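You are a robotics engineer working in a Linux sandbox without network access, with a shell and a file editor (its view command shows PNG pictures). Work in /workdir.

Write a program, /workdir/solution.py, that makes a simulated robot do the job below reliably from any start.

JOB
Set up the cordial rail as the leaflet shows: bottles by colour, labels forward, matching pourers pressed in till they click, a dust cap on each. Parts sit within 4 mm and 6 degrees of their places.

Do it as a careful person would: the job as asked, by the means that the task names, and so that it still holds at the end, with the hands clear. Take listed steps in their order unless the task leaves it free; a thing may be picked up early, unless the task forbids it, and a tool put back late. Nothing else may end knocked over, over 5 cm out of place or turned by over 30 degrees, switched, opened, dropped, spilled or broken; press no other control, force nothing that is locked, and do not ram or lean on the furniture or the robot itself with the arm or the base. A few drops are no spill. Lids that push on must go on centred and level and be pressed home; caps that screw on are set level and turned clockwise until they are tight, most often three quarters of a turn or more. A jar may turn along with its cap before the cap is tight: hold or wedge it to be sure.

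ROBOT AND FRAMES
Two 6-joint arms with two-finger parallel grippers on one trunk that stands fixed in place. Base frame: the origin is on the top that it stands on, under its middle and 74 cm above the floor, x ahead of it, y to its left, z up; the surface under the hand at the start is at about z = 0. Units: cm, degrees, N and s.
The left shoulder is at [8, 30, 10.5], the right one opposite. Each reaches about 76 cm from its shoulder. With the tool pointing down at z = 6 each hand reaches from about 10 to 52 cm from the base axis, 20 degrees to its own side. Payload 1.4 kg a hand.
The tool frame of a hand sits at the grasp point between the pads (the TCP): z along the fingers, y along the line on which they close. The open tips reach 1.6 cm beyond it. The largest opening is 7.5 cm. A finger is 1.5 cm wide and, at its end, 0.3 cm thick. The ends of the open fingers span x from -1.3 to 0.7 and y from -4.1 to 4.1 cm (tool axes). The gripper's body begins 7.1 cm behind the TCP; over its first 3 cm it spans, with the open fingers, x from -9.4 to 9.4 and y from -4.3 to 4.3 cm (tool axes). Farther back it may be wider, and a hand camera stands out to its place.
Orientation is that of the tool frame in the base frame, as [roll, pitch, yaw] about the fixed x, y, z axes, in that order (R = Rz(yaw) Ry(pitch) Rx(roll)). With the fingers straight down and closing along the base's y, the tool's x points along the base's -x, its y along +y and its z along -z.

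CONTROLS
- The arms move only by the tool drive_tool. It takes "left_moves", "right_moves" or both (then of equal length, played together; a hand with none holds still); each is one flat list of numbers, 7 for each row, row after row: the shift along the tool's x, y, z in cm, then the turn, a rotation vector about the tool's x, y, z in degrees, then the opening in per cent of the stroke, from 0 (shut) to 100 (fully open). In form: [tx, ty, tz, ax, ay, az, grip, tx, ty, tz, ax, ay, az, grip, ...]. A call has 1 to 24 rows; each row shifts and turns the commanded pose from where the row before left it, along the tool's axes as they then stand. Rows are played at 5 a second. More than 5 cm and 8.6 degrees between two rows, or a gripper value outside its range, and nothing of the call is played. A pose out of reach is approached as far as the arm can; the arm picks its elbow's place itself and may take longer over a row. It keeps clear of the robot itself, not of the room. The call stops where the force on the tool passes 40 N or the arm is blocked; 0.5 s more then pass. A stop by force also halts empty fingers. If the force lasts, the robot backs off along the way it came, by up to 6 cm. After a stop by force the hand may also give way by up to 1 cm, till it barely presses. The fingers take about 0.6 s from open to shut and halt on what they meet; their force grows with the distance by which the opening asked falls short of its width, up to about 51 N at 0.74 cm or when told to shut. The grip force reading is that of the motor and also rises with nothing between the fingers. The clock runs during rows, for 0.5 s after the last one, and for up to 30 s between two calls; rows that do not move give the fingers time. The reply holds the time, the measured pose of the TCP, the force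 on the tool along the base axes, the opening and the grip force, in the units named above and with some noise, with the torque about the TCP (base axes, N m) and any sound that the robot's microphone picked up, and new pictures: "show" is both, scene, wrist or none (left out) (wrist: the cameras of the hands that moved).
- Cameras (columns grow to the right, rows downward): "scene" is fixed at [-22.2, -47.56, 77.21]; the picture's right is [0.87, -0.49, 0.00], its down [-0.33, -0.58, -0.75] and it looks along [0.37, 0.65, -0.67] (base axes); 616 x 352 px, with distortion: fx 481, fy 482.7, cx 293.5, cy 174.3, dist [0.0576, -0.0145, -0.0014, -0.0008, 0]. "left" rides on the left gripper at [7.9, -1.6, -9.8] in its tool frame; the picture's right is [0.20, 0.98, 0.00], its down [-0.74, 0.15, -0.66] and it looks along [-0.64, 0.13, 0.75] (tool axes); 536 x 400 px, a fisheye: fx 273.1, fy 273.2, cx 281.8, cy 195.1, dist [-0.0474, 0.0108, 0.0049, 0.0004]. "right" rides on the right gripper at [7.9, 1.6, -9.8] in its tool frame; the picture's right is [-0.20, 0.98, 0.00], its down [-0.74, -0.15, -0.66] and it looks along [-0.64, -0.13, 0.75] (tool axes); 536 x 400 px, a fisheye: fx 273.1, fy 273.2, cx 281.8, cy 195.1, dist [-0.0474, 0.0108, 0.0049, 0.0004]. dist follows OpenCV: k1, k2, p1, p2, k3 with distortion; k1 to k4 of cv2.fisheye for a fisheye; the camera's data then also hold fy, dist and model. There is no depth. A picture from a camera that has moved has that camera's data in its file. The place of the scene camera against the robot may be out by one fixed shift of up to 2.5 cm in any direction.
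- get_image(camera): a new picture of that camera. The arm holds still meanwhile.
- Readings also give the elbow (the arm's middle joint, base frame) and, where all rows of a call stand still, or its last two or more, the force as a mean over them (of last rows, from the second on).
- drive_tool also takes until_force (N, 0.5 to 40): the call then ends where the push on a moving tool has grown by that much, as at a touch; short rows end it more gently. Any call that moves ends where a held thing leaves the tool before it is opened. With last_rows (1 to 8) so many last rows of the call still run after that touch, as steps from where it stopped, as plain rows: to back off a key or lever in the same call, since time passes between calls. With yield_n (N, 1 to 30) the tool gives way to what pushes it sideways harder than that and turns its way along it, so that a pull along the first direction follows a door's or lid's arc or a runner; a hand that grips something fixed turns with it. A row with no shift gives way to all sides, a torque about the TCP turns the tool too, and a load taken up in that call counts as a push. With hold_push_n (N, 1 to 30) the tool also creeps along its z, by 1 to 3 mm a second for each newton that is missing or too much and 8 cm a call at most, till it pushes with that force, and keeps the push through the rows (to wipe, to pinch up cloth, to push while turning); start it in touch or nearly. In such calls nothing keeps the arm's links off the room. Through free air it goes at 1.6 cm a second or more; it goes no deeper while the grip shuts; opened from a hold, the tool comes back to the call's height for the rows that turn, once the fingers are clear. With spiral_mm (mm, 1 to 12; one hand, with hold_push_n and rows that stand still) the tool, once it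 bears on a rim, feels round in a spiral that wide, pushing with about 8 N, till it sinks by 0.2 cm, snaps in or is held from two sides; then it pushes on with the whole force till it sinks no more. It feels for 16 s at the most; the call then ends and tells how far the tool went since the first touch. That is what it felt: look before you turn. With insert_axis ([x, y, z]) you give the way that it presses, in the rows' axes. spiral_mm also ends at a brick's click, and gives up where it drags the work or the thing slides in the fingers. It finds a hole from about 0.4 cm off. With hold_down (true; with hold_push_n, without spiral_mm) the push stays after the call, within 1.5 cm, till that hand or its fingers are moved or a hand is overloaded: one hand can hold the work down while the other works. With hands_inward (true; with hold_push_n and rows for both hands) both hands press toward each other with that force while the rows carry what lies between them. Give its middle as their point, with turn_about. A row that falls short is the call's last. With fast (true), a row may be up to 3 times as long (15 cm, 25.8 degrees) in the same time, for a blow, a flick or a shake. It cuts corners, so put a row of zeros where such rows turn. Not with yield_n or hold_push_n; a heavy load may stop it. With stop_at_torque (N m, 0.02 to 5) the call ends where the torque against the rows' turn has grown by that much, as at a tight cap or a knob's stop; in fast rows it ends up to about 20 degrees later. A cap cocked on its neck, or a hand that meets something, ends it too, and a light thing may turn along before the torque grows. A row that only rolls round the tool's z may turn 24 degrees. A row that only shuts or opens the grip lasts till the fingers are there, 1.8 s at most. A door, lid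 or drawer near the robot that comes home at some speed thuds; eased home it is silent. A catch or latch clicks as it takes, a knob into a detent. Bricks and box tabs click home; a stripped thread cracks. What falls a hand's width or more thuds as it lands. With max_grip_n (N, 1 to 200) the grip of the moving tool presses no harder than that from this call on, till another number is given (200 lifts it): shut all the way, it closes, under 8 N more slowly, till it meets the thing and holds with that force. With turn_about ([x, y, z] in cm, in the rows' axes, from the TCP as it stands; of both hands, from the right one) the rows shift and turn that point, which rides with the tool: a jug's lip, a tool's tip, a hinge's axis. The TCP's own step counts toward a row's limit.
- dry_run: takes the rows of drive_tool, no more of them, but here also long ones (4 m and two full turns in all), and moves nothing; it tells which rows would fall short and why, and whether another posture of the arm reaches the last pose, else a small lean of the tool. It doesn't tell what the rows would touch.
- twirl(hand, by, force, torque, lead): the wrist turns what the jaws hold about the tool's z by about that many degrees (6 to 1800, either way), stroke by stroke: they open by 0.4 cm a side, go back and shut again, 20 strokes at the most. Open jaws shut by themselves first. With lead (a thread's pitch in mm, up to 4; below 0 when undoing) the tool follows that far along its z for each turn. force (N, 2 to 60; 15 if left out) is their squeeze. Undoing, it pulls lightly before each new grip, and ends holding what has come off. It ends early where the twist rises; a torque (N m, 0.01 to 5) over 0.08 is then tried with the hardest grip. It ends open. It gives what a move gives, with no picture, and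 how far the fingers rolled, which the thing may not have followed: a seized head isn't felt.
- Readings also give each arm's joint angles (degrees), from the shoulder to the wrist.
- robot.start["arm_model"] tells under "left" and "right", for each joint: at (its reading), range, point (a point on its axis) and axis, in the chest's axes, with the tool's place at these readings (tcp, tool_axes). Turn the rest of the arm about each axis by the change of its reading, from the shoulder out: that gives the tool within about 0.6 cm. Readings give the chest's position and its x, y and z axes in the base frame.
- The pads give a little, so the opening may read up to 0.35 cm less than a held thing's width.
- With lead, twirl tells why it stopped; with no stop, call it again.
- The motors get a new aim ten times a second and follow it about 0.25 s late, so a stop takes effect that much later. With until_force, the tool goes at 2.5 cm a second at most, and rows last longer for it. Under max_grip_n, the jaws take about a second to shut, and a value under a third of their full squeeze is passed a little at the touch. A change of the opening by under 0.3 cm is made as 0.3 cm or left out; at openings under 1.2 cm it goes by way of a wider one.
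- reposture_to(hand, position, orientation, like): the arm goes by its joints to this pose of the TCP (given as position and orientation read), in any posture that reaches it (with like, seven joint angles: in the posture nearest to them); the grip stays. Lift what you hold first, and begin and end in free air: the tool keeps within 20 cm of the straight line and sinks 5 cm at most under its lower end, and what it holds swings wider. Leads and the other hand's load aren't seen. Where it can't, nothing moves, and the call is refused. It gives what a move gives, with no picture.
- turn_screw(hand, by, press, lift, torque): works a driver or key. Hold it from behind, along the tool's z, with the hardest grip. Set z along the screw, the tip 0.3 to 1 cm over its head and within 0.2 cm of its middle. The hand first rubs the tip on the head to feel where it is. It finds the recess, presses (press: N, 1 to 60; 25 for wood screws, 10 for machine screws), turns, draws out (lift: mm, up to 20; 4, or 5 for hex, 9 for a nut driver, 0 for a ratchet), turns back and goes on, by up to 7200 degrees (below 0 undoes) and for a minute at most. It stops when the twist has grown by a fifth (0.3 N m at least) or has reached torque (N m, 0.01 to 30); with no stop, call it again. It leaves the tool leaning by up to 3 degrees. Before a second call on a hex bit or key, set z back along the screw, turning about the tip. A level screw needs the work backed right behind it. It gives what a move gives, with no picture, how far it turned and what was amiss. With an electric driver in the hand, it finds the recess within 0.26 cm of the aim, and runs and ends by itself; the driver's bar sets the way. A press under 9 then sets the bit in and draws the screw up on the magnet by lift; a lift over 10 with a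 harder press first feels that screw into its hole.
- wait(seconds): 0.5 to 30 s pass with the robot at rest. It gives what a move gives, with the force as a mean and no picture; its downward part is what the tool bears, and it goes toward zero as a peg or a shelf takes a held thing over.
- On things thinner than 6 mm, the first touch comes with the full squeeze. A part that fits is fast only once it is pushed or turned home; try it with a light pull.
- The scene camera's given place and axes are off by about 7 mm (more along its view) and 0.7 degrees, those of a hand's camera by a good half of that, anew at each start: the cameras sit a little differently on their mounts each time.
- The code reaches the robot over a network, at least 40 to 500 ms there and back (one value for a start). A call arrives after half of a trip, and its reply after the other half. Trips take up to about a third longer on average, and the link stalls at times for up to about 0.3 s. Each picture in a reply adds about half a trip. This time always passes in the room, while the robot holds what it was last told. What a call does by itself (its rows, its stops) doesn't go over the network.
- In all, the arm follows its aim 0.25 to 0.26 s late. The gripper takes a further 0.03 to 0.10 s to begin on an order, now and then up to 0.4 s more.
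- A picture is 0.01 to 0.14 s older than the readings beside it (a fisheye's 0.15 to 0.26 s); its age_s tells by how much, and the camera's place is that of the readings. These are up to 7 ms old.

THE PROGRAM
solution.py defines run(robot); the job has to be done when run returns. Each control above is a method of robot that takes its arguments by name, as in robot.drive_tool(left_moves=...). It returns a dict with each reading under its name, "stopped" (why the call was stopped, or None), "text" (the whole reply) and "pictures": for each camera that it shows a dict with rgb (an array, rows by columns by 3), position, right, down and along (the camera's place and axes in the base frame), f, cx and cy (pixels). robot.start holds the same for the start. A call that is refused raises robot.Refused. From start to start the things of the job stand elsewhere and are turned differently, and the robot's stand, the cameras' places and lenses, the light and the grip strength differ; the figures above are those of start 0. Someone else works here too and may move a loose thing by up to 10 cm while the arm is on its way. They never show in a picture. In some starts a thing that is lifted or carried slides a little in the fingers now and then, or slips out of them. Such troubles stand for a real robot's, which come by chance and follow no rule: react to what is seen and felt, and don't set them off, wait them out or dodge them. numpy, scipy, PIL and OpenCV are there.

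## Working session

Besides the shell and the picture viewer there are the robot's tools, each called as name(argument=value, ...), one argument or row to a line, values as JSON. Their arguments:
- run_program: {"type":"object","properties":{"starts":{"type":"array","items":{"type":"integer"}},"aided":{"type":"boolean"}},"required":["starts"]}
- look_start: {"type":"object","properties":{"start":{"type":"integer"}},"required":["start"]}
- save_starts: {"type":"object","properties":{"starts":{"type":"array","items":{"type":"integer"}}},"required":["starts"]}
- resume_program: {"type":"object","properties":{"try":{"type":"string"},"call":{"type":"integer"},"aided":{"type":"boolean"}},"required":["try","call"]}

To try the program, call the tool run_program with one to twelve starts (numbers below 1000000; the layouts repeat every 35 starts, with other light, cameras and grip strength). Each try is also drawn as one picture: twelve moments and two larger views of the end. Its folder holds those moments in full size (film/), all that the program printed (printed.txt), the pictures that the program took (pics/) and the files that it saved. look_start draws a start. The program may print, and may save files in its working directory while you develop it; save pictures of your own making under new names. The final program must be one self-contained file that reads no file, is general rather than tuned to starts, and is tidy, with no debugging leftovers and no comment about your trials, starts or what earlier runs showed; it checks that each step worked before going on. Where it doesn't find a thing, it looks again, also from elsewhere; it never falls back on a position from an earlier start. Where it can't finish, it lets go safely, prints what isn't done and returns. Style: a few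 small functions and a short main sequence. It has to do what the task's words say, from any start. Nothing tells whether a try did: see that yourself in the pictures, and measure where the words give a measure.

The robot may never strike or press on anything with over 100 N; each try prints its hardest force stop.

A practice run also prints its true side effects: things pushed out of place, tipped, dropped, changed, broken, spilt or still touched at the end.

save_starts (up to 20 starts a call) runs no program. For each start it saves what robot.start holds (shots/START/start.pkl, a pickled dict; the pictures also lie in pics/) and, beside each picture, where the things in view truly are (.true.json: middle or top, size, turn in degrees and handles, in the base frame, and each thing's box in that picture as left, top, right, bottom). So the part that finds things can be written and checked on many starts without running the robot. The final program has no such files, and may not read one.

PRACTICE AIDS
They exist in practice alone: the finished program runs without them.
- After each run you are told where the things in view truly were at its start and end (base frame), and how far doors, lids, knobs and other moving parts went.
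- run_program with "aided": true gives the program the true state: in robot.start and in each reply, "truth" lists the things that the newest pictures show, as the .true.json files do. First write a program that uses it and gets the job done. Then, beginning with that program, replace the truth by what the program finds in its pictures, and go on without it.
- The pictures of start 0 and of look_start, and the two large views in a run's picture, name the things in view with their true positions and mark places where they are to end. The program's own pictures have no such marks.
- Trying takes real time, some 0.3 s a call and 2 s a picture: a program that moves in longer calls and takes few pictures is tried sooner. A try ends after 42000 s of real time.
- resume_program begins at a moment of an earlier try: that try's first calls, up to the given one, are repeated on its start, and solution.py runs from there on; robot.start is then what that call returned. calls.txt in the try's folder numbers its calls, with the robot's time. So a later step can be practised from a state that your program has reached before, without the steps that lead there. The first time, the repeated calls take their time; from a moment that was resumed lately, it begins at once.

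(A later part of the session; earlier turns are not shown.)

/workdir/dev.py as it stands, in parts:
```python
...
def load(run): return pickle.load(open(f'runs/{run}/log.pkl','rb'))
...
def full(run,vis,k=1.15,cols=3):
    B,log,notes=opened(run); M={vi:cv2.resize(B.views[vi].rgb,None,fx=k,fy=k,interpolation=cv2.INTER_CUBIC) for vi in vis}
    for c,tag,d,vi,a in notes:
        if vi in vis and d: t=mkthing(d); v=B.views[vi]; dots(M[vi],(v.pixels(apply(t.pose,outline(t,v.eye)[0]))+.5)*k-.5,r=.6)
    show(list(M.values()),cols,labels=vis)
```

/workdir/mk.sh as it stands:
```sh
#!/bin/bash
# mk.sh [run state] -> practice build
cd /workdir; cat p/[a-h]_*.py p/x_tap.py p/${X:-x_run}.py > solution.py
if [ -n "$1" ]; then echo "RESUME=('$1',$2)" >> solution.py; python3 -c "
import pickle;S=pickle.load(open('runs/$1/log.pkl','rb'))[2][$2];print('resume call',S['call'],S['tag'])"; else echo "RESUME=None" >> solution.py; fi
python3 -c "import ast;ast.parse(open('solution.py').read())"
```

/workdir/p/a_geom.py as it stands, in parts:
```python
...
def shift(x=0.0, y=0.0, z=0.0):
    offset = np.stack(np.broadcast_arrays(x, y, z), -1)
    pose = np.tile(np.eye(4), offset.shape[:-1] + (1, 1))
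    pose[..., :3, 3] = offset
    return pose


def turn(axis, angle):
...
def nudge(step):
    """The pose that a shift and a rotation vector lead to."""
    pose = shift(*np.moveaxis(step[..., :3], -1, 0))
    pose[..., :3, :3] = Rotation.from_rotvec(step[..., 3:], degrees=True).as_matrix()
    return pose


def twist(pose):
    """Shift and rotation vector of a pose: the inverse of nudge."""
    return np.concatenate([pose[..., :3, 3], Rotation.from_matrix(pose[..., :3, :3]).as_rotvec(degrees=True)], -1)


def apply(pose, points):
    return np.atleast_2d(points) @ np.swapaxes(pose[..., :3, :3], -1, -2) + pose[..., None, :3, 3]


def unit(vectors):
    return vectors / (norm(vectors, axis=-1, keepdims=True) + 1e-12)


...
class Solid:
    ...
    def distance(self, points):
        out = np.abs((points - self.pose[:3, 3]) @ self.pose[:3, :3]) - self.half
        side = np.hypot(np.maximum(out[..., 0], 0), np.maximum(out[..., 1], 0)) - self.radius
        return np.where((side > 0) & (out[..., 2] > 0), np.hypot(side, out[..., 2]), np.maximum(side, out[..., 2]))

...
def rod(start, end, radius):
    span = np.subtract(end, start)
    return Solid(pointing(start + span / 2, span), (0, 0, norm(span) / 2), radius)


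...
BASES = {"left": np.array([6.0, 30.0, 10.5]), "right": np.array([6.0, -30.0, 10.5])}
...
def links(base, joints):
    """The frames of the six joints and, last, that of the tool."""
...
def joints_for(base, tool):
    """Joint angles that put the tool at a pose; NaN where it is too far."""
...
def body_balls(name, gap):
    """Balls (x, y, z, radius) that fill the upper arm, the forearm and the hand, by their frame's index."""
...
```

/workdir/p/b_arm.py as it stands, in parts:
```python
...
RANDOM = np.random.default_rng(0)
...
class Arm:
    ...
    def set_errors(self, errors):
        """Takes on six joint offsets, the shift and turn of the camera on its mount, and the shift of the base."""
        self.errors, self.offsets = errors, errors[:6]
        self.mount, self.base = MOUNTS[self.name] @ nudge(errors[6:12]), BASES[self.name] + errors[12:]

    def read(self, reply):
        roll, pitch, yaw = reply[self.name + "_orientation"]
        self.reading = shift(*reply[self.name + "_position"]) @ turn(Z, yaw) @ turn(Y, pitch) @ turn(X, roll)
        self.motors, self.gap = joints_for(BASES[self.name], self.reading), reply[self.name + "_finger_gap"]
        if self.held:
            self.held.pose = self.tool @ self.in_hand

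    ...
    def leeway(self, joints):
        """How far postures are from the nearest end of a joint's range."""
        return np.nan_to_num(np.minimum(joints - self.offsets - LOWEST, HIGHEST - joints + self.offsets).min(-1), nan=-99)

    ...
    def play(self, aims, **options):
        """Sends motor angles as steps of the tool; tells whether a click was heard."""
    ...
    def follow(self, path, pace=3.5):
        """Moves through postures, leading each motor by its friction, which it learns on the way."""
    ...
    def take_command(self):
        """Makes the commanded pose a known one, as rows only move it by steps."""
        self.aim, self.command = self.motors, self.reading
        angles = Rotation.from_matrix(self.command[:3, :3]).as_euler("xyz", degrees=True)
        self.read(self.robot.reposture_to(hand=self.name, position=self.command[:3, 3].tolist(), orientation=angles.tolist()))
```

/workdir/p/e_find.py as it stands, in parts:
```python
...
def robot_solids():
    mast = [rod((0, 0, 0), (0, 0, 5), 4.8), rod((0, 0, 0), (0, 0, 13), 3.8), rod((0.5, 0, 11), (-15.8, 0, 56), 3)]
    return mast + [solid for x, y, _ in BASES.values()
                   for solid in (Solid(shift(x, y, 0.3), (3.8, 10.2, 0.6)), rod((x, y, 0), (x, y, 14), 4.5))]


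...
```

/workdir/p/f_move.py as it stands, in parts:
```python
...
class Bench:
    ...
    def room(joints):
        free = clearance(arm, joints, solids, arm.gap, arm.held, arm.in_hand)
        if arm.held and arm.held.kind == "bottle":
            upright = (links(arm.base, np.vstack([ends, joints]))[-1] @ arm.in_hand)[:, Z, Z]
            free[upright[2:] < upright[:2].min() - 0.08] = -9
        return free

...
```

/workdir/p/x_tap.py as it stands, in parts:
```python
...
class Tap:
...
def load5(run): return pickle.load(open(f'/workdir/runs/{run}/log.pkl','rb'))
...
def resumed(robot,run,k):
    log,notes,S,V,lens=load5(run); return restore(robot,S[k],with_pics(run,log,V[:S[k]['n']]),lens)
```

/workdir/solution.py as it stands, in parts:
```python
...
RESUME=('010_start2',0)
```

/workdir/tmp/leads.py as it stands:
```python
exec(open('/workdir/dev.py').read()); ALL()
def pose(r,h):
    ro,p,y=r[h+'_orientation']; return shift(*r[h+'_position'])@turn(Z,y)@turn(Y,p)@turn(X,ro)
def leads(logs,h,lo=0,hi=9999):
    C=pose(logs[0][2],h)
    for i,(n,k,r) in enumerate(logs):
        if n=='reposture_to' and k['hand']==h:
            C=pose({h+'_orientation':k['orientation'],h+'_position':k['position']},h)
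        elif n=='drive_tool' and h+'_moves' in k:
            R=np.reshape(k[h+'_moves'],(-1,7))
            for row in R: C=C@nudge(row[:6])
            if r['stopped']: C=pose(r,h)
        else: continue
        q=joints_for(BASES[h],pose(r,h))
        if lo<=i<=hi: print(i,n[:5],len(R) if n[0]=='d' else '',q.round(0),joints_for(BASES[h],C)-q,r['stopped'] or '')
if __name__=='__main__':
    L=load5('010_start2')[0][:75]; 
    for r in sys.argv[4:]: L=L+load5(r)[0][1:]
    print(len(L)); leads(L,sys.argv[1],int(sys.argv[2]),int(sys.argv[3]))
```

```bash
cd /workdir && cat > tmp/leads2.py <<'EOF'
exec(open('/workdir/tmp/leads.py').read().split("if __name__")[0])
L=load5('010_start2')[0][:75]+load5(sys.argv[4])[0][1:]
h=sys.argv[1]; C=pose(L[0][2],h)
for i,(n,k,r) in enumerate(L):
    if n=='reposture_to' and k['hand']==h: C=pose({h+'_orientation':k['orientation'],h+'_position':k['position']},h)
    elif n=='drive_tool' and h+'_moves' in k:
        for row in np.reshape(k[h+'_moves'],(-1,7)): C=C@nudge(row[:6])
    else: continue
    if int(sys.argv[2])<=i<=int(sys.argv[3]):
        q=joints_for(BASES[h],pose(r,h)); a=joints_for(BASES[h],C)
        print(i,'aim',a[1:4],'q',q[1:4],'lead',(a-q)[1:4],'dpos',(C-pose(r,h))[:3,3],'F',r[h+'_force'],r[h+'_ft_torque'],r[h+'_joint angles'])
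print(L[0][2]['arm_model']['right'])
EOF
python3 tmp/leads2.py right 170 192 014_start2
```

```text
170 aim [-30.61  78.75  58.66] q [-30.6   79.82  59.57] lead [-0.01 -1.07 -0.91] dpos [-0.01 -0.01  1.02] F [0.3, 0.4, -2.3] [0.06, 0.04, -0.04] [-60.1, -30.6, 0.0, 79.8, 59.6, 89.6, 0.5]
174 aim [-5.85 88.06 31.99] q [-6.51 87.17 33.36] lead [ 0.66  0.89 -1.37] dpos [ 0.13  0.67 -0.66] F [-0.1, -0.1, 1.4] [-0.06, 0.04, -0.09] [36.9, -6.5, 0.0, 87.2, 33.4, 89.0, 4.0]
175 aim [37.53 73.08  2.29] q [36.45 74.16  3.61] lead [ 1.08 -1.08 -1.32] dpos [-0.29  0.77  0.17] F [-0.6, -4.1, -1.1] [-0.06, 0.01, 0.0] [78.9, 36.4, 0.0, 74.3, 3.6, 87.7, -3.4]
177 aim [38.29 71.73  5.01] q [36.97 73.09  3.78] lead [ 1.32 -1.36  1.23] dpos [-0.32  0.26 -0.77] F [-0.5, -3.8, -1.2] [0.06, -0.02, 0.01] [79.2, 36.9, 0.0, 73.2, 3.8, 88.0, -2.9]
178 aim [49.05 57.58  8.25] q [47.41 59.3   6.93] lead [ 1.64 -1.72  1.32] dpos [-0.41  0.28 -0.96] F [-0.6, -5.7, -0.9] [0.03, -0.05, 0.03] [79.4, 47.3, 0.0, 59.5, 6.8, 88.5, -2.6]
180 aim [49.92 56.54  8.55] q [48.16 58.72  6.76] lead [ 1.76 -2.18  1.79] dpos [-0.36  0.28 -0.91] F [-0.8, -6.3, -0.9] [0.02, -0.01, 0.03] [79.5, 48.1, 0.0, 58.7, 6.8, 88.6, -2.5]
181 aim [50.85 54.85  9.43] q [49.63 55.7   8.51] lead [ 1.23 -0.85  0.92] dpos [-0.41  0.11 -1.05] F [-1.3, -7.2, -2.4] [0.04, 0.0, 0.01] [79.5, 49.6, 0.0, 55.8, 8.5, 88.5, -2.5]
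182 aim [51.37 56.83  7.16] q [49.57 55.55  9.03] lead [ 1.8   1.29 -1.87] dpos [-0.59  0.27 -2.42] F [0.4, -2.9, 1.2] [0.02, 0.0, 0.02] [79.5, 49.5, 0.0, 55.6, 9.1, 88.5, -2.5]
183 aim [52.72 53.78  6.5 ] q [51.13 52.77  9.24] lead [ 1.59  1.02 -2.74] dpos [-0.52  0.55 -1.68] F [-1.1, -6.3, -0.8] [0.0, 0.02, 0.0] [79.8, 51.0, 0.0, 53.0, 9.1, 88.5, -2.6]
184 aim [52.72 55.7   6.38] q [51.19 52.9   8.64] lead [ 1.52  2.8  -2.26] dpos [-0.61 -0.04 -3.18] F [-0.2, -0.2, 1.0] [-0.01, -0.03, 0.03] [79.9, 51.1, 0.0, 53.1, 8.6, 88.5, -2.5]
185 aim [50.42 56.92  6.39] q [51.16 52.69  8.88] lead [-0.74  4.23 -2.49] dpos [-0.66 -0.39 -1.63] F [1.9, 3.3, 1.1] [0.01, -0.06, 0.04] [79.8, 51.0, 0.0, 53.1, 8.6, 88.5, -2.5]
186 aim [50.38 56.89  6.4 ] q [51.06 53.73  8.64] lead [-0.68  3.16 -2.24] dpos [-0.62 -0.2  -0.93] F [1.2, 3.5, 0.8] [-0.03, 0.02, 0.02] [79.9, 51.0, 0.0, 53.8, 8.6, 88.6, -2.6]
187 aim [50.38 56.89  6.4 ] q [51.09 53.68  8.66] lead [-0.71  3.21 -2.26] dpos [-0.61 -0.21 -0.93] F [0.4, 2.9, 0.8] [-0.02, -0.01, 0.0] [79.9, 51.0, 0.0, 53.8, 8.6, 88.6, -2.6]
188 aim [50.38 56.89  6.4 ] q [51.11 53.63  8.69] lead [-0.73  3.27 -2.29] dpos [-0.65 -0.21 -0.94] F [1.2, 2.2, 0.0] [0.0, 0.06, 0.06] [79.9, 51.0, 0.0, 53.8, 8.6, 88.7, -2.6]
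189 aim [48.33 55.53  1.39] q [51.03 53.59  8.49] lead [-2.7   1.93 -7.1 ] dpos [-0.51  0.95  4.2 ] F [1.3, 3.1, -3.2] [-0.05, -0.02, -0.01] [79.9, 51.0, 0.0, 53.7, 8.5, 88.9, -2.5]
190 aim [51.25 37.08 17.14] q [53.06 33.88 24.18] lead [-1.81  3.2  -7.05] dpos [-0.3   0.88  2.18] F [-0.7, -7.2, -6.3] [0.03, -0.01, 0.02] [79.8, 52.8, 0.0, 34.3, 24.0, 89.2, -2.2]
192 aim [ -3.67 115.83   5.67] q [ -4.19 114.27  13.08] lead [ 0.52  1.55 -7.41] dpos [1.03 0.61 0.81] F [-0.6, -0.1, -2.3] [0.03, 0.08, 0.06] [64.7, -4.2, 0.0, 114.3, 13.1, 132.1, 25.7]
{'at': [0.66, 25.5, 0.0, 73.87, 81.61, 89.4, 0.81], 'range': [[-148.0, 173.0], [-88.0, 118.0], [0.0, 0.0], [2.0, 175.0], [-88.0, 88.0], [2.0, 178.0], [-118.0, 118.0]], 'point': [[6.0, -30.0, -4.09], [8.0, -29.97, 0.0], [8.0, -29.97, 0.0], [19.36, -29.84, 23.83], [44.51, -29.56, 25.76], [48.33, -29.52, 18.3], [44.33, -29.52, 14.84]], 'axis': [[0.0, 0.0, 1.0], [-0.0115, 0.9999, 0.0], [0.0, 0.0, 0.0], [-0.0115, 0.9999, 0.0], [-0.0115, 0.9999, 0.0], [-0.9998, -0.0115, 0.017], [-0.0172, 0.0103, -0.9998]], 'slides': [False, False, False, False, False, False, False], 'tcp': [39.7, -29.38, 1.81], 'tool_axes': [[-0.9999, 0.0026, 0.0172], [0.0028, 0.9999, 0.0102], [-0.0172, 0.0103, -0.9998]]}
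```

```bash
cd /workdir && cat > tmp/t1.py <<'EOF'
exec(open('/workdir/tmp/leads.py').read().split("if __name__")[0])
L=load5('010_start2')[0][:75]+load5('014_start2')[0][1:]
for i in (181,182,183,184,185,186):
    n,k,r=L[i]; print(i,np.reshape(k['right_moves'],(-1,7)).tolist())
print(L[182][2]['text'])
print([k for k in L[182][2]])
EOF
python3 tmp/t1.py; python3 tmp/leads2.py right 150 200 013_start2 | cut -c1-130 | head -40; cat runs/014_start2/printed.txt | tail -20
```

```text
181 [[-0.04, 0.02, 0.15, -0.02, 0.08, -0.01, 93.3], [-0.03, 0.01, 0.1, -0.02, 0.05, -0.0, 93.3], [0.0, 0.0, -0.0, 0.0, -0.0, -0.0, 93.3]]
182 [[0.72, 0.14, 0.37, -0.09, 0.13, -0.04, 93.3], [0.49, 0.08, 0.24, -0.06, 0.09, -0.02, 93.3], [-0.0, 0.0, 0.0, 0.0, -0.0, -0.0, 93.3]]
183 [[-0.85, 0.18, 0.28, -0.1, -1.42, -0.1, 93.3], [-0.56, 0.11, 0.18, -0.08, -0.94, -0.07, 93.3], [-0.0, 0.0, -0.0, 0.0, 0.0, 0.0, 93.3]]
184 [[0.92, 0.03, 0.08, -0.01, 1.08, 0.02, 93.3], [0.62, 0.01, 0.06, -0.01, 0.71, 0.02, 93.3], [-0.0, 0.0, 0.0, 0.0, 0.0, -0.0, 93.3]]
185 [[-0.82, -0.03, -0.61, 0.07, -0.64, -0.02, 93.3], [-0.55, -0.02, -0.42, 0.04, -0.42, -0.0, 93.3], [-0.0, 0.0, 0.0, 0.0, -0.0, -0.0, 93.3]]
186 [[-0.04, -0.0, -0.01, 0.0, -0.04, -0.0, 93.3], [-0.02, -0.0, -0.01, 0.0, -0.02, -0.0, 93.3], [0.0, -0.0, -0.0, 0.0, 0.0, -0.0, 93.3]]
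time: 357.9
left_position: [17.77, 50.81, 39.42]
left_orientation: [176.0, 65.4, -123.2]
left_force: [-0.5, 1.1, -0.2]
left_ft_torque: [-0.03, 0.01, 0.02]
left_finger_gap: 6.99
left_grasp_force: 0.1
left_joint angles: [-58.9, -30.3, 0.0, 81.2, 63.7, 92.1, -0.9]
left_elbow: [0.18, 20.3, 33.29]
right_position: [18.02, 36.33, 13.2]
right_orientation: [-175.9, 65.8, -94.4]
right_force: [0.4, -2.9, 1.2]
right_ft_torque: [0.02, 0.0, 0.02]
right_finger_gap: 6.99
right_grasp_force: 0.0
right_joint angles: [79.5, 49.5, 0.0, 55.6, 9.1, 88.5, -2.5]
right_elbow: [10.0, -8.3, 27.6]
right hand out of reach, approached as far as the arm can: row 1 (row 1: the arm would meet the other arm; short by 0.5 cm and 0.0 degrees)
right joints allow a turn about the tool's z of: [30.0, 0.0]
chest position: [0.0, 0.01, 10.51]
chest axes: [[1.0, 0.0, 0.0], [0.0, 1.0, 0.0], [0.0, 0.0, 1.0]]
['stopped', 'text', 'time', 'left_position', 'left_orientation', 'left_force', 'left_ft_torque', 'left_finger_gap', 'left_grasp_force', 'left_joint angles', 'left_elbow', 'right_position', 'right_orientation', 'right_force', 'right_ft_torque', 'right_finger_gap', 'right_grasp_force', 'right_joint angles', 'right_elbow', 'right hand out of reach, approached as far as the arm can', "right joints allow a turn about the tool's z of", 'chest position', 'chest axes', 'truth', 'pictures']
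193 aim [-30.61  78.75  58.66] q [-30.58  79.78  59.59] lead [-0.03 -1.03 -0.93] dpos [-0.01 -0.01  1.01] F [1.6, 1.1, -1.2] [0.04
197 aim [-5.85 88.06 31.99] q [-6.83 87.61 33.14] lead [ 0.98  0.45 -1.15] dpos [ 0.19  0.76 -0.63] F [-0.7, 1.0, 2.0] [-0.03, 0.0
198 aim [37.53 73.08  2.29] q [36.41 74.15  3.67] lead [ 1.12 -1.07 -1.38] dpos [-0.3   0.79  0.14] F [-1.4, -4.4, -0.9] [-0.07, 0
200 aim [38.18 72.05  4.85] q [36.82 73.71  3.76] lead [ 1.36 -1.66  1.08] dpos [-0.25  0.37 -0.52] F [-1.4, -4.5, -0.6] [0.06, 0.
{'at': [0.66, 25.5, 0.0, 73.87, 81.61, 89.4, 0.81], 'range': [[-148.0, 173.0], [-88.0, 118.0], [0.0, 0.0], [2.0, 175.0], [-88.0, 8
(0, 1, 2, 3)
yellow bottle 1.2 left 30 True
purple bottle 1.2 left 30 True
green bottle 5.3 right 60 True
Traceback (most recent call last):
  File "solution.py", line 1358, in run
    pick(arm,thing,hold); state(bench,'picked'); put(arm,place); let_go(arm,thing,GRIPS[k]); state(bench,'put')
                                                 ~~~^^^^^^^^^^^
  File "solution.py", line 1226, in put
    raise Setback(f"the {thing.name} does not go in")
<run_path>.Setback: the green bottle does not go in
```

```bash
cd /workdir && cat > tmp/t2.py <<'EOF'
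import pickle,glob,sys
STD={'stopped','text','time','chest position','chest axes','truth','pictures','arm_model'}|{f'{h}_{k}' for h in('left','right') for k in('position','orientation','force','ft_torque','finger_gap','grasp_force','joint angles','elbow')}
for f in sorted(glob.glob('runs/*/log.pkl')):
    if len(sys.argv)>1 and not any(a in f for a in sys.argv[1:]): continue
    try: log=pickle.load(open(f,'rb'))[0]
    except Exception as e: print(f,e); continue
    if not isinstance(log,list): continue
    n=0
    for i,l in enumerate(log):
        r=l[2]
        x={k:v for k,v in r.items() if k not in STD and 'mean' not in k}
        if x and n<14: n+=1; print(f.split('/')[1],i,l[0],str(x)[:330])
EOF
python3 tmp/t2.py | cut -c1-330 | head -70
```

```text
008_start0 1 drive_tool {"left joints allow a turn about the tool's z of": [130.0, -120.0]}
008_start0 3 drive_tool {"left joints allow a turn about the tool's z of": [120.0, -120.0]}
008_start0 4 drive_tool {"right joints allow a turn about the tool's z of": [120.0, -120.0]}
008_start0 6 drive_tool {"right joints allow a turn about the tool's z of": [120.0, -120.0]}
008_start0 7 drive_tool {"left joints allow a turn about the tool's z of": [100.0, -130.0]}
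008_start0 8 get_image {'taken': ''}
008_start0 9 drive_tool {"left joints allow a turn about the tool's z of": [170.0, -120.0]}
008_start0 10 drive_tool {"left joints allow a turn about the tool's z of": [100.0, -100.0]}
008_start0 11 drive_tool {"left joints allow a turn about the tool's z of": [150.0, -120.0]}
008_start0 12 get_image {'taken': ''}
008_start0 13 drive_tool {"left joints allow a turn about the tool's z of": [100.0, -90.0]}
008_start0 14 drive_tool {"left joints allow a turn about the tool's z of": [170.0, -120.0]}
008_start0 15 drive_tool {"left joints allow a turn about the tool's z of": [110.0, -100.0]}
008_start0 16 get_image {'taken': ''}
008_start1 1 drive_tool {"left joints allow a turn about the tool's z of": [120.0, -120.0]}
008_start1 3 drive_tool {"left joints allow a turn about the tool's z of": [120.0, -120.0]}
008_start1 4 drive_tool {"right joints allow a turn about the tool's z of": [120.0, -120.0]}
008_start1 6 drive_tool {"right joints allow a turn about the tool's z of": [120.0, -120.0]}
008_start1 7 drive_tool {"left joints allow a turn about the tool's z of": [110.0, -130.0]}
008_start1 8 get_image {'taken': ''}
008_start1 9 drive_tool {"left joints allow a turn about the tool's z of": [120.0, -120.0]}
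008_start1 10 drive_tool {"left joints allow a turn about the tool's z of": [120.0, -130.0]}
008_start1 11 drive_tool {"left joints allow a turn about the tool's z of": [120.0, -120.0]}
008_start1 12 get_image {'taken': ''}
008_start1 13 drive_tool {"left joints allow a turn about the tool's z of": [130.0, -130.0]}
008_start1 14 drive_tool {"left joints allow a turn about the tool's z of": [120.0, -120.0]}
008_start1 15 drive_tool {"left joints allow a turn about the tool's z of": [120.0, -130.0]}
008_start1 16 get_image {'taken': ''}
008_start10 1 drive_tool {"left joints allow a turn about the tool's z of": [120.0, -120.0]}
008_start10 3 drive_tool {"left joints allow a turn about the tool's z of": [120.0, -120.0]}
008_start11 1 drive_tool {"left joints allow a turn about the tool's z of": [120.0, -120.0]}
008_start11 3 drive_tool {"left joints allow a turn about the tool's z of": [120.0, -120.0]}
008_start11 4 drive_tool {"right joints allow a turn about the tool's z of": [120.0, -120.0]}
008_start11 6 drive_tool {"right joints allow a turn about the tool's z of": [120.0, -120.0]}
008_start11 7 drive_tool {"left joints allow a turn about the tool's z of": [100.0, -90.0]}
008_start11 8 get_image {'taken': ''}
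008_start11 9 drive_tool {"left joints allow a turn about the tool's z of": [170.0, -120.0]}
008_start11 10 drive_tool {"left joints allow a turn about the tool's z of": [100.0, -90.0]}
008_start11 11 drive_tool {"left joints allow a turn about the tool's z of": [130.0, -120.0]}
008_start11 12 get_image {'taken': ''}
008_start11 13 drive_tool {"left joints allow a turn about the tool's z of": [130.0, -130.0]}
008_start11 14 drive_tool {"left joints allow a turn about the tool's z of": [170.0, -120.0]}
008_start11 15 drive_tool {"left joints allow a turn about the tool's z of": [100.0, -90.0]}
008_start11 16 get_image {'taken': ''}
008_start2 1 drive_tool {"left joints allow a turn about the tool's z of": [120.0, -120.0]}
008_start2 3 drive_tool {"left joints allow a turn about the tool's z of": [120.0, -120.0]}
008_start2 4 drive_tool {"right joints allow a turn about the tool's z of": [120.0, -120.0]}
008_start2 6 drive_tool {"right joints allow a turn about the tool's z of": [120.0, -120.0]}
008_start2 7 drive_tool {"left joints allow a turn about the tool's z of": [110.0, -100.0]}
008_start2 8 get_image {'taken': ''}
008_start2 9 drive_tool {"left joints allow a turn about the tool's z of": [170.0, -120.0]}
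008_start2 10 drive_tool {"left joints allow a turn about the tool's z of": [100.0, -90.0]}
008_start2 11 drive_tool {"left joints allow a turn about the tool's z of": [170.0, -120.0]}
008_start2 12 get_image {'taken': ''}
008_start2 13 drive_tool {"left joints allow a turn about the tool's z of": [110.0, -130.0]}
008_start2 14 drive_tool {"left joints allow a turn about the tool's z of": [170.0, -120.0]}
008_start2 15 drive_tool {"left joints allow a turn about the tool's z of": [100.0, -110.0]}
008_start2 16 get_image {'taken': ''}
008_start3 1 drive_tool {"left joints allow a turn about the tool's z of": [120.0, -120.0]}
008_start3 3 drive_tool {"left joints allow a turn about the tool's z of": [120.0, -120.0]}
008_start3 4 drive_tool {"right joints allow a turn about the tool's z of": [120.0, -120.0]}
008_start3 6 drive_tool {"right joints allow a turn about the tool's z of": [120.0, -120.0]}
008_start3 7 drive_tool {"left joints allow a turn about the tool's z of": [110.0, -130.0]}
008_start3 8 get_image {'taken': ''}
008_start3 9 drive_tool {"left joints allow a turn about the tool's z of": [120.0, -130.0]}
008_start3 10 drive_tool {"left joints allow a turn about the tool's z of": [120.0, -130.0]}
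008_start3 11 drive_tool {"left joints allow a turn about the tool's z of": [120.0, -130.0]}
008_start3 12 get_image {'taken': ''}
008_start3 13 drive_tool {"left joints allow a turn about the tool's z of": [120.0, -120.0]}
008_start3 14 drive_tool {"left joints allow a turn about the tool's z of": [130.0, -130.0]}
```

```bash
cd /workdir && sed -i "s/and 'mean' not in k}/and 'mean' not in k and 'joints allow' not in k and k!='taken'}/" tmp/t2.py && cp tmp/t2.py msgs.py && python3 msgs.py | sed 's/hand out of reach, approached as far as the arm can/OOR/' | cut -c1-230 | head -60
```

```text
011_start2 55 drive_tool {'right OOR': "row 1 (row 1: the arm can't take that pose from this posture; short by 0.0 cm and 5.0 degrees)"}
011_start2 238 drive_tool {'stops so far': 1, 'stopped in row 4 (left hand)': 'the arm was blocked; the commanded pose is now the measured one'}
014_start2 108 drive_tool {'right OOR': 'row 1 (row 1: the arm would meet the other arm; short by 0.5 cm and 0.0 degrees)'}
014_start2 110 drive_tool {'right OOR': 'row 2 (row 2: the arm would meet the other arm; short by 0.6 cm and 1.0 degrees)'}
```

```bash
cd /workdir && python3 tmp/leads.py right 196 240 013_start2; python3 - <<'EOF'
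exec(open('/workdir/tmp/leads.py').read().split("if __name__")[0])
L=load5('010_start2')[0][:75]+load5('014_start2')[0][1:]
for i in (175,178,182,184):
    r=L[i][2]; P={h:np.array([f[:3,3] for f in links(BASES[h],joints_for(BASES[h],pose(r,h)))]) for h in BASES}
    print(i); 
    for h in P: print(h,P[h][1:].round(1).tolist())
EOF
```

```text
254
197 drive 24 [37. -7. 88. 33. -1.  4.] [ 0.54  0.98  0.45 -1.15 -0.4  -0.39] 
198 drive 18 [79. 36. 74.  4. -2. -3.] [ 0.31  1.12 -1.07 -1.38 -0.54 -0.67] 
200 drive 3 [79. 37. 74.  4. -2. -3.] [ 0.48  1.36 -1.66  1.08  0.61 -0.5 ] 
201 drive 3 [79. 37. 73.  4. -2. -3.] [ 0.45  1.29 -1.53  1.19  0.38  0.58] 
202 drive 10 [79. 47. 59.  7. -1. -3.] [ 0.47  1.5  -1.4   0.98  0.43  0.54] 
204 drive 3 [80. 48. 58.  7. -1. -3.] [ 0.42  1.54 -1.56  1.08  0.38  0.49] 
205 drive 3 [80. 49. 57.  8. -1. -3.] [ 0.43  1.37 -1.24  1.01  0.35  0.48] 
206 drive 3 [80. 49. 57.  8. -1. -3.] [ 0.54  2.15 -2.13  1.29  0.36  0.48] 
207 drive 3 [80. 49. 57.  8. -1. -3.] [ 0.75  3.35 -4.1   1.86  0.36  0.48] 
208 drive 3 [80. 49. 57.  8. -1. -3.] [ 0.84  3.36 -4.12  2.43  0.36  0.48] 
209 drive 3 [80. 49. 57.  8. -1. -3.] [ 0.84  3.36 -4.12  2.43  0.36  0.48] 
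210 drive 3 [80. 49. 57.  8. -1. -3.] [ 0.84  3.36 -4.12  2.43  0.36  0.48] 
211 drive 3 [80. 49. 57.  8. -1. -3.] [ 0.84  3.36 -4.12  2.43  0.36  0.48] 
212 drive 4 [80. 50. 57.  8. -1. -2.] [ 0.76  3.25 -3.88  2.2   0.38  0.42] 
213 drive 4 [80. 50. 56.  8. -1. -3.] [ 0.8   1.87 -4.69 -1.23  0.19  0.51] 
214 drive 11 [80. 50. 48. 19. -1. -2.] [ 0.47  0.25 -6.69 -1.03  0.32  0.43] 
216 drive 24 [ 65.  -5. 118.  13.  42.  26.] [ 0.26  0.97 -1.49 -4.68  2.6  -0.62] 
217 drive 4 [ 61.  -3. 120.   8.  43.  26.] [ 0.28  0.92 -1.39 -3.83  2.59 -0.3 ] 
219 drive 3 [ 61.  -2. 120.   7.  43.  25.] [ 0.58  0.87 -1.78 -4.59  2.74 -0.28] 
220 drive 3 [ 62.  -1. 120.   6.  44.  26.] [ 0.91  0.79 -2.26 -4.69  2.45  0.3 ] 
221 drive 3 [ 62.  -1. 120.   5.  44.  26.] [ 0.99  0.83 -2.8  -4.62  2.47  0.37] 
222 drive 3 [ 62.  -1. 120.   5.  44.  26.] [ 0.99  0.83 -3.2  -4.17  2.37  0.45] 
223 drive 3 [ 62.  -1. 120.   6.  44.  26.] [ 0.95  0.84 -3.15 -2.08  2.54  0.25] 
224 drive 3 [ 62.  -1. 120.   6.  44.  26.] [ 0.94  0.8  -3.13 -3.8   2.4   0.3 ] 
225 drive 3 [ 62.  -1. 120.   6.  44.  26.] [ 1.    0.9  -3.2  -4.06  2.55  0.38] 
226 drive 3 [ 62.  -1. 120.   6.  44.  26.] [ 0.98  0.9  -3.19 -4.31  2.51  0.37] 
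227 drive 3 [ 62.  -1. 120.   5.  44.  26.] [ 0.98  0.9  -3.22 -4.09  2.42  0.42] 
228 drive 3 [ 62.  -1. 119.   6.  44.  26.] [ 0.96  0.83 -3.07 -2.43  2.52  0.19] 
230 drive 3 [ 62.  -1. 119.   6.  44.  26.] [ 0.93  0.98 -3.07 -4.2   2.46  0.26] 
231 drive 3 [ 62.  -1. 119.   5.  44.  26.] [ 1.15  0.99 -3.13 -4.54  2.7   0.34] 
232 drive 3 [ 62.  -1. 119.   5.  44.  26.] [ 1.11  0.98 -3.07 -4.51  2.56  0.61] 
233 drive 3 [ 62.  -1. 119.   5.  44.  26.] [ 1.1   0.97 -3.08 -4.5   2.54  0.61] 
234 drive 3 [ 62.  -1. 119.   5.  44.  26.] [ 1.1   0.97 -3.08 -4.5   2.54  0.61] 
235 drive 3 [ 62.  -1. 119.   5.  44.  26.] [ 1.1   0.97 -3.08 -4.5   2.54  0.61] 
236 drive 3 [ 62.  -1. 119.   5.  44.  26.] [ 1.1   0.97 -3.08 -4.5   2.54  0.61] 
237 drive 3 [ 62.  -1. 119.   5.  44.  26.] [ 1.1   0.97 -3.08 -4.5   2.54  0.61] 
238 drive 3 [ 62.  -1. 119.   5.  44.  26.] [ 1.1   0.97 -3.08 -4.5   2.54  0.61] 
239 drive 3 [ 62.  -1. 119.   5.  44.  26.] [ 1.1   0.97 -3.08 -4.5   2.54  0.61] 
240 drive 3 [ 62.  -1. 121.   3.  44.  27.] [ 0.99  1.16 -1.19 -3.2   2.42  0.41] 
175
left [[7.0, 31.7, 10.5], [0.1, 20.3, 33.3], [8.0, 33.3, 53.4], [11.5, 39.1, 50.3], [11.5, 39.1, 50.3], [17.8, 50.8, 39.4]]
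right [[6.4, -28.0, 10.5], [9.4, -12.6, 31.7], [14.2, 11.9, 28.7], [15.5, 18.6, 25.7], [15.5, 18.6, 25.7], [17.6, 31.7, 14.9]]
178
left [[7.0, 31.7, 10.5], [0.1, 20.3, 33.3], [8.0, 33.3, 53.4], [11.5, 39.1, 50.3], [11.5, 39.1, 50.3], [17.8, 50.8, 39.4]]
right [[6.4, -28.0, 10.5], [10.0, -8.9, 28.4], [14.6, 15.8, 27.1], [15.9, 22.5, 24.1], [15.9, 22.5, 24.1], [18.1, 35.7, 13.4]]
182
left [[7.0, 31.7, 10.5], [0.1, 20.3, 33.3], [8.0, 33.3, 53.4], [11.5, 39.1, 50.3], [11.5, 39.1, 50.3], [17.8, 50.8, 39.4]]
right [[6.4, -28.0, 10.5], [10.0, -8.3, 27.6], [14.6, 16.5, 27.0], [15.8, 23.2, 24.0], [15.8, 23.2, 24.0], [18.0, 36.3, 13.2]]
184
left [[7.0, 31.7, 10.5], [0.1, 20.3, 33.3], [8.0, 33.3, 53.4], [11.5, 39.1, 50.3], [11.5, 39.1, 50.3], [17.8, 50.8, 39.4]]
right [[6.4, -28.0, 10.5], [10.0, -7.8, 27.0], [14.4, 17.0, 26.9], [15.6, 23.8, 24.0], [15.6, 23.8, 24.0], [17.8, 37.2, 13.6]]
```

```bash
cd /workdir
cat > p/x_dry.py <<'EOF'
def run(robot):
    robot=Tap(robot); bench=resumed(robot,*RESUME); out=[]
    try:
        arm=bench.arms[0]; arm.follow([np.array([0.,-25,85,65,0,0])]); arm.take_command()
        for k in range(3):
            goal=links(BASES['left'],arm.motors+RANDOM.normal(size=6)*4)[-1]
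            r=robot.reposture_to(hand='left',position=goal[:3,3].tolist(),orientation=Rotation.from_matrix(goal[:3,:3]).as_euler('xyz',degrees=True).tolist())
            arm.read(r); arm.command=goal; arm.aim=joints_for(BASES['left'],goal); print('asked-measured',arm.lead); L=[]
            for s in (1,-1,-1,1):
                arm.play(np.linspace(arm.aim,arm.aim+s*3*np.array([1,1,-1,1,1,1]),8)); L.append(arm.lead)
            print('centre',np.mean(L,0))
        print(r['text'][-300:])
        other=bench.arms[1]; P=[f[:3,3] for f in links(BASES['right'],other.motors)]
        sol=robot_solids()+[rod(P[1],P[2],4),rod(P[2],P[3],4)]
        arm.set_errors(np.zeros(15)); n=0
        while n<260:
            c=[(0,0),(0,0),(6,30),(6,-30)][n%4]; r,a=RANDOM.uniform(4,22),RANDOM.uniform(-130,130)
            p=np.r_[c[0]+r*np.cos(np.radians(a)),c[1]+r*np.sin(np.radians(a)),RANDOM.uniform(1,22)]
            tool=shift(*p)@turn(Z,RANDOM.uniform(0,360))@turn(Y,180-RANDOM.uniform(-50,80))
            away=unit(np.r_[p[:2]-c,RANDOM.uniform(0,8)])
            T=shift(*(np.outer(np.arange(11,-1,-1),away).T))@tool; J=joints_for(arm.base,T)
            if arm.leeway(J).min()<3: continue
            J=np.vstack([np.linspace(arm.aim,J[0],13)[1:-1],J]); room=np.array([min(s.distance(apply(f,b[:,:3])).__sub__(b[:,3]).min() for s in sol for f,b in [(links(arm.base,j)[i],B) for i,B in body_balls('left',7.5).items()]) for j in J])
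            if room[:12].min()<5 or room[-1]>1: continue
            T=np.concatenate([arm.command[None],links(arm.base,J)[-1]]); rows=np.c_[twist(inv(T[:-1])@T[1:]),np.full(len(J),100)]
            try: r=robot.dry_run(left_moves=rows.ravel().tolist())
            except robot.Refused as e: print(e); n+=1; continue
            out.append((J,room,r['text'],other.motors)); n+=1
            if n<4: print(r['text'],room)
    except Exception: print(traceback.format_exc()[-500:])
    finally: pickle.dump(out,open('dry.pkl','wb'))
EOF
X=x_dry ./mk.sh 010_start2 0
```

```text
resume call 74 stock
```

resume_program(
  try="010_start2",
  call=74,
  aided=true,
)

```text
start 2: the program ran to its end; ended at 533 s after 277 calls; force stops 0; side effects: none; picture: runs/015_start2/film.png
truly, at the start (base frame, cm): cherry cordial bottle middle [47.6, 41.9, 8.3], turned 17.0 degrees; black dust cap middle [23.9, -22.4, 3.4], turned -92.0 degrees; lemon cordial bottle middle [22.6, 11.3, 8.3], turned -112.0 degrees; black dust cap middle [43.7, -36.0, 2.6], turned 9.0 degrees; mint cordial bottle middle [19.7, 35.7, 8.3], turned -81.0 degrees; black dust cap middle [20.3, -21.8, 3.4], turned -80.0 degrees; violet cordial bottle middle [34.2, 34.7, 8.3], turned 32.0 degrees; black dust cap middle [20.3, -35.1, 2.6], turned 85.0 degrees; red pourer middle [29.9, -22.6, 4.8], turned -92.0 degrees; yellow pourer middle [36.1, -16.6, 1.5], turned -135.0 degrees; green pourer middle [32.7, -33.6, 1.5], turned -12.0 degrees; purple pourer middle [42.1, -26.8, 1.5], turned -18.0 degrees; pourer holder middle [27.3, -25.5, 1.5], turned -92.0 degrees; leaflet middle [60.1, -1.5, 13.3], turned -84.0 degrees
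truly, at the end (base frame, cm): cherry cordial bottle middle [47.6, 41.9, 8.3], turned 17.0 degrees; black dust cap middle [23.9, -22.4, 3.4], turned -92.0 degrees; lemon cordial bottle middle [22.6, 11.3, 8.3], turned -112.0 degrees; black dust cap middle [43.7, -36.0, 2.6], turned 9.0 degrees; mint cordial bottle middle [19.7, 35.7, 8.3], turned -81.0 degrees; black dust cap middle [20.3, -21.8, 3.4], turned -80.0 degrees; violet cordial bottle middle [34.2, 34.7, 8.3], turned 32.0 degrees; black dust cap middle [20.3, -35.1, 2.6], turned 85.0 degrees; red pourer middle [29.9, -22.6, 4.8], turned -92.0 degrees; green pourer middle [32.7, -33.6, 1.5], turned -12.0 degrees; purple pourer middle [42.1, -26.8, 1.5], turned -18.0 degrees
asked-measured [ 0.4  -0.34  0.6   0.42 -0.78  0.82]
centre [-0.09 -0.01 -0.15 -0.09 -0.08  0.02]
asked-measured [ 0.48  0.33 -1.34 -1.85 -0.97  0.47]
centre [-0.01 -0.14 -0.   -0.15 -0.09 -0.09]
asked-measured [-0.69 -0.47 -0.98 -1.24 -1.58 -1.05]
centre [ 0.03 -0.16 -0.06 -0.1  -0.03 -0.03]
force: [0.4, 0.8, -1.1]
right_ft_torque: [0.05, 0.05, 0.0]
right_finger_gap: 7.49
right_grasp_force: 0.1
right_joint angles: [-60.0, -30.6, 0.0, 79.8, 59.6, 89.7, 0.5]
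right_elbow: [0.29, -20.1, 33.19]
chest position: [0.0, 0.01, 10.51]
chest axes: [[1.0, 0.0, 0.0], [0.0, 1.0, 0.0], [0.0, 0.0, 1.0]]
every row is in reach [6.11 6.11 6.11 6.11 6.12 6.12 6.12 6.12 6.13 6.13 6.13 6.13 6.19 6.27 5.8  5.22 4.69 4.2  3.76 2.91 2.04 1.18 0.33]
left hand would fall short: row 23 (row 23: the arm would meet the robot's body; short by 1.1 cm and 0.0 degrees; no clear posture reaches the last pose from here; it does with the tool turned by [9.0, 4.0, 11.0] degrees about the base axes) [ 6.39  6.64  6.85  7.02  7.15  7.24  7.29  7.3   7.27  7.19  7.08  5.99  5.04  4.1   3.19  2.29  1.44  0.63 -0.32 -1.26 -2.18 -3.04 -3.82]
left hand would fall short: row 16, 17, 18, 19, 20, 21, 22, 23 (row 16: the arm would meet the robot's body; short by 0.7 cm and 0.0 degrees; no clear posture reaches the last pose from here) [ 6.08  6.05  6.03  6.    5.98  5.95  5.92  5.9   5.87  5.84  5.81  5.79  4.92  3.98  3.05  2.12  1.21  0.32 -0.54 -1.35 -2.08 -2.68 -3.38]
```

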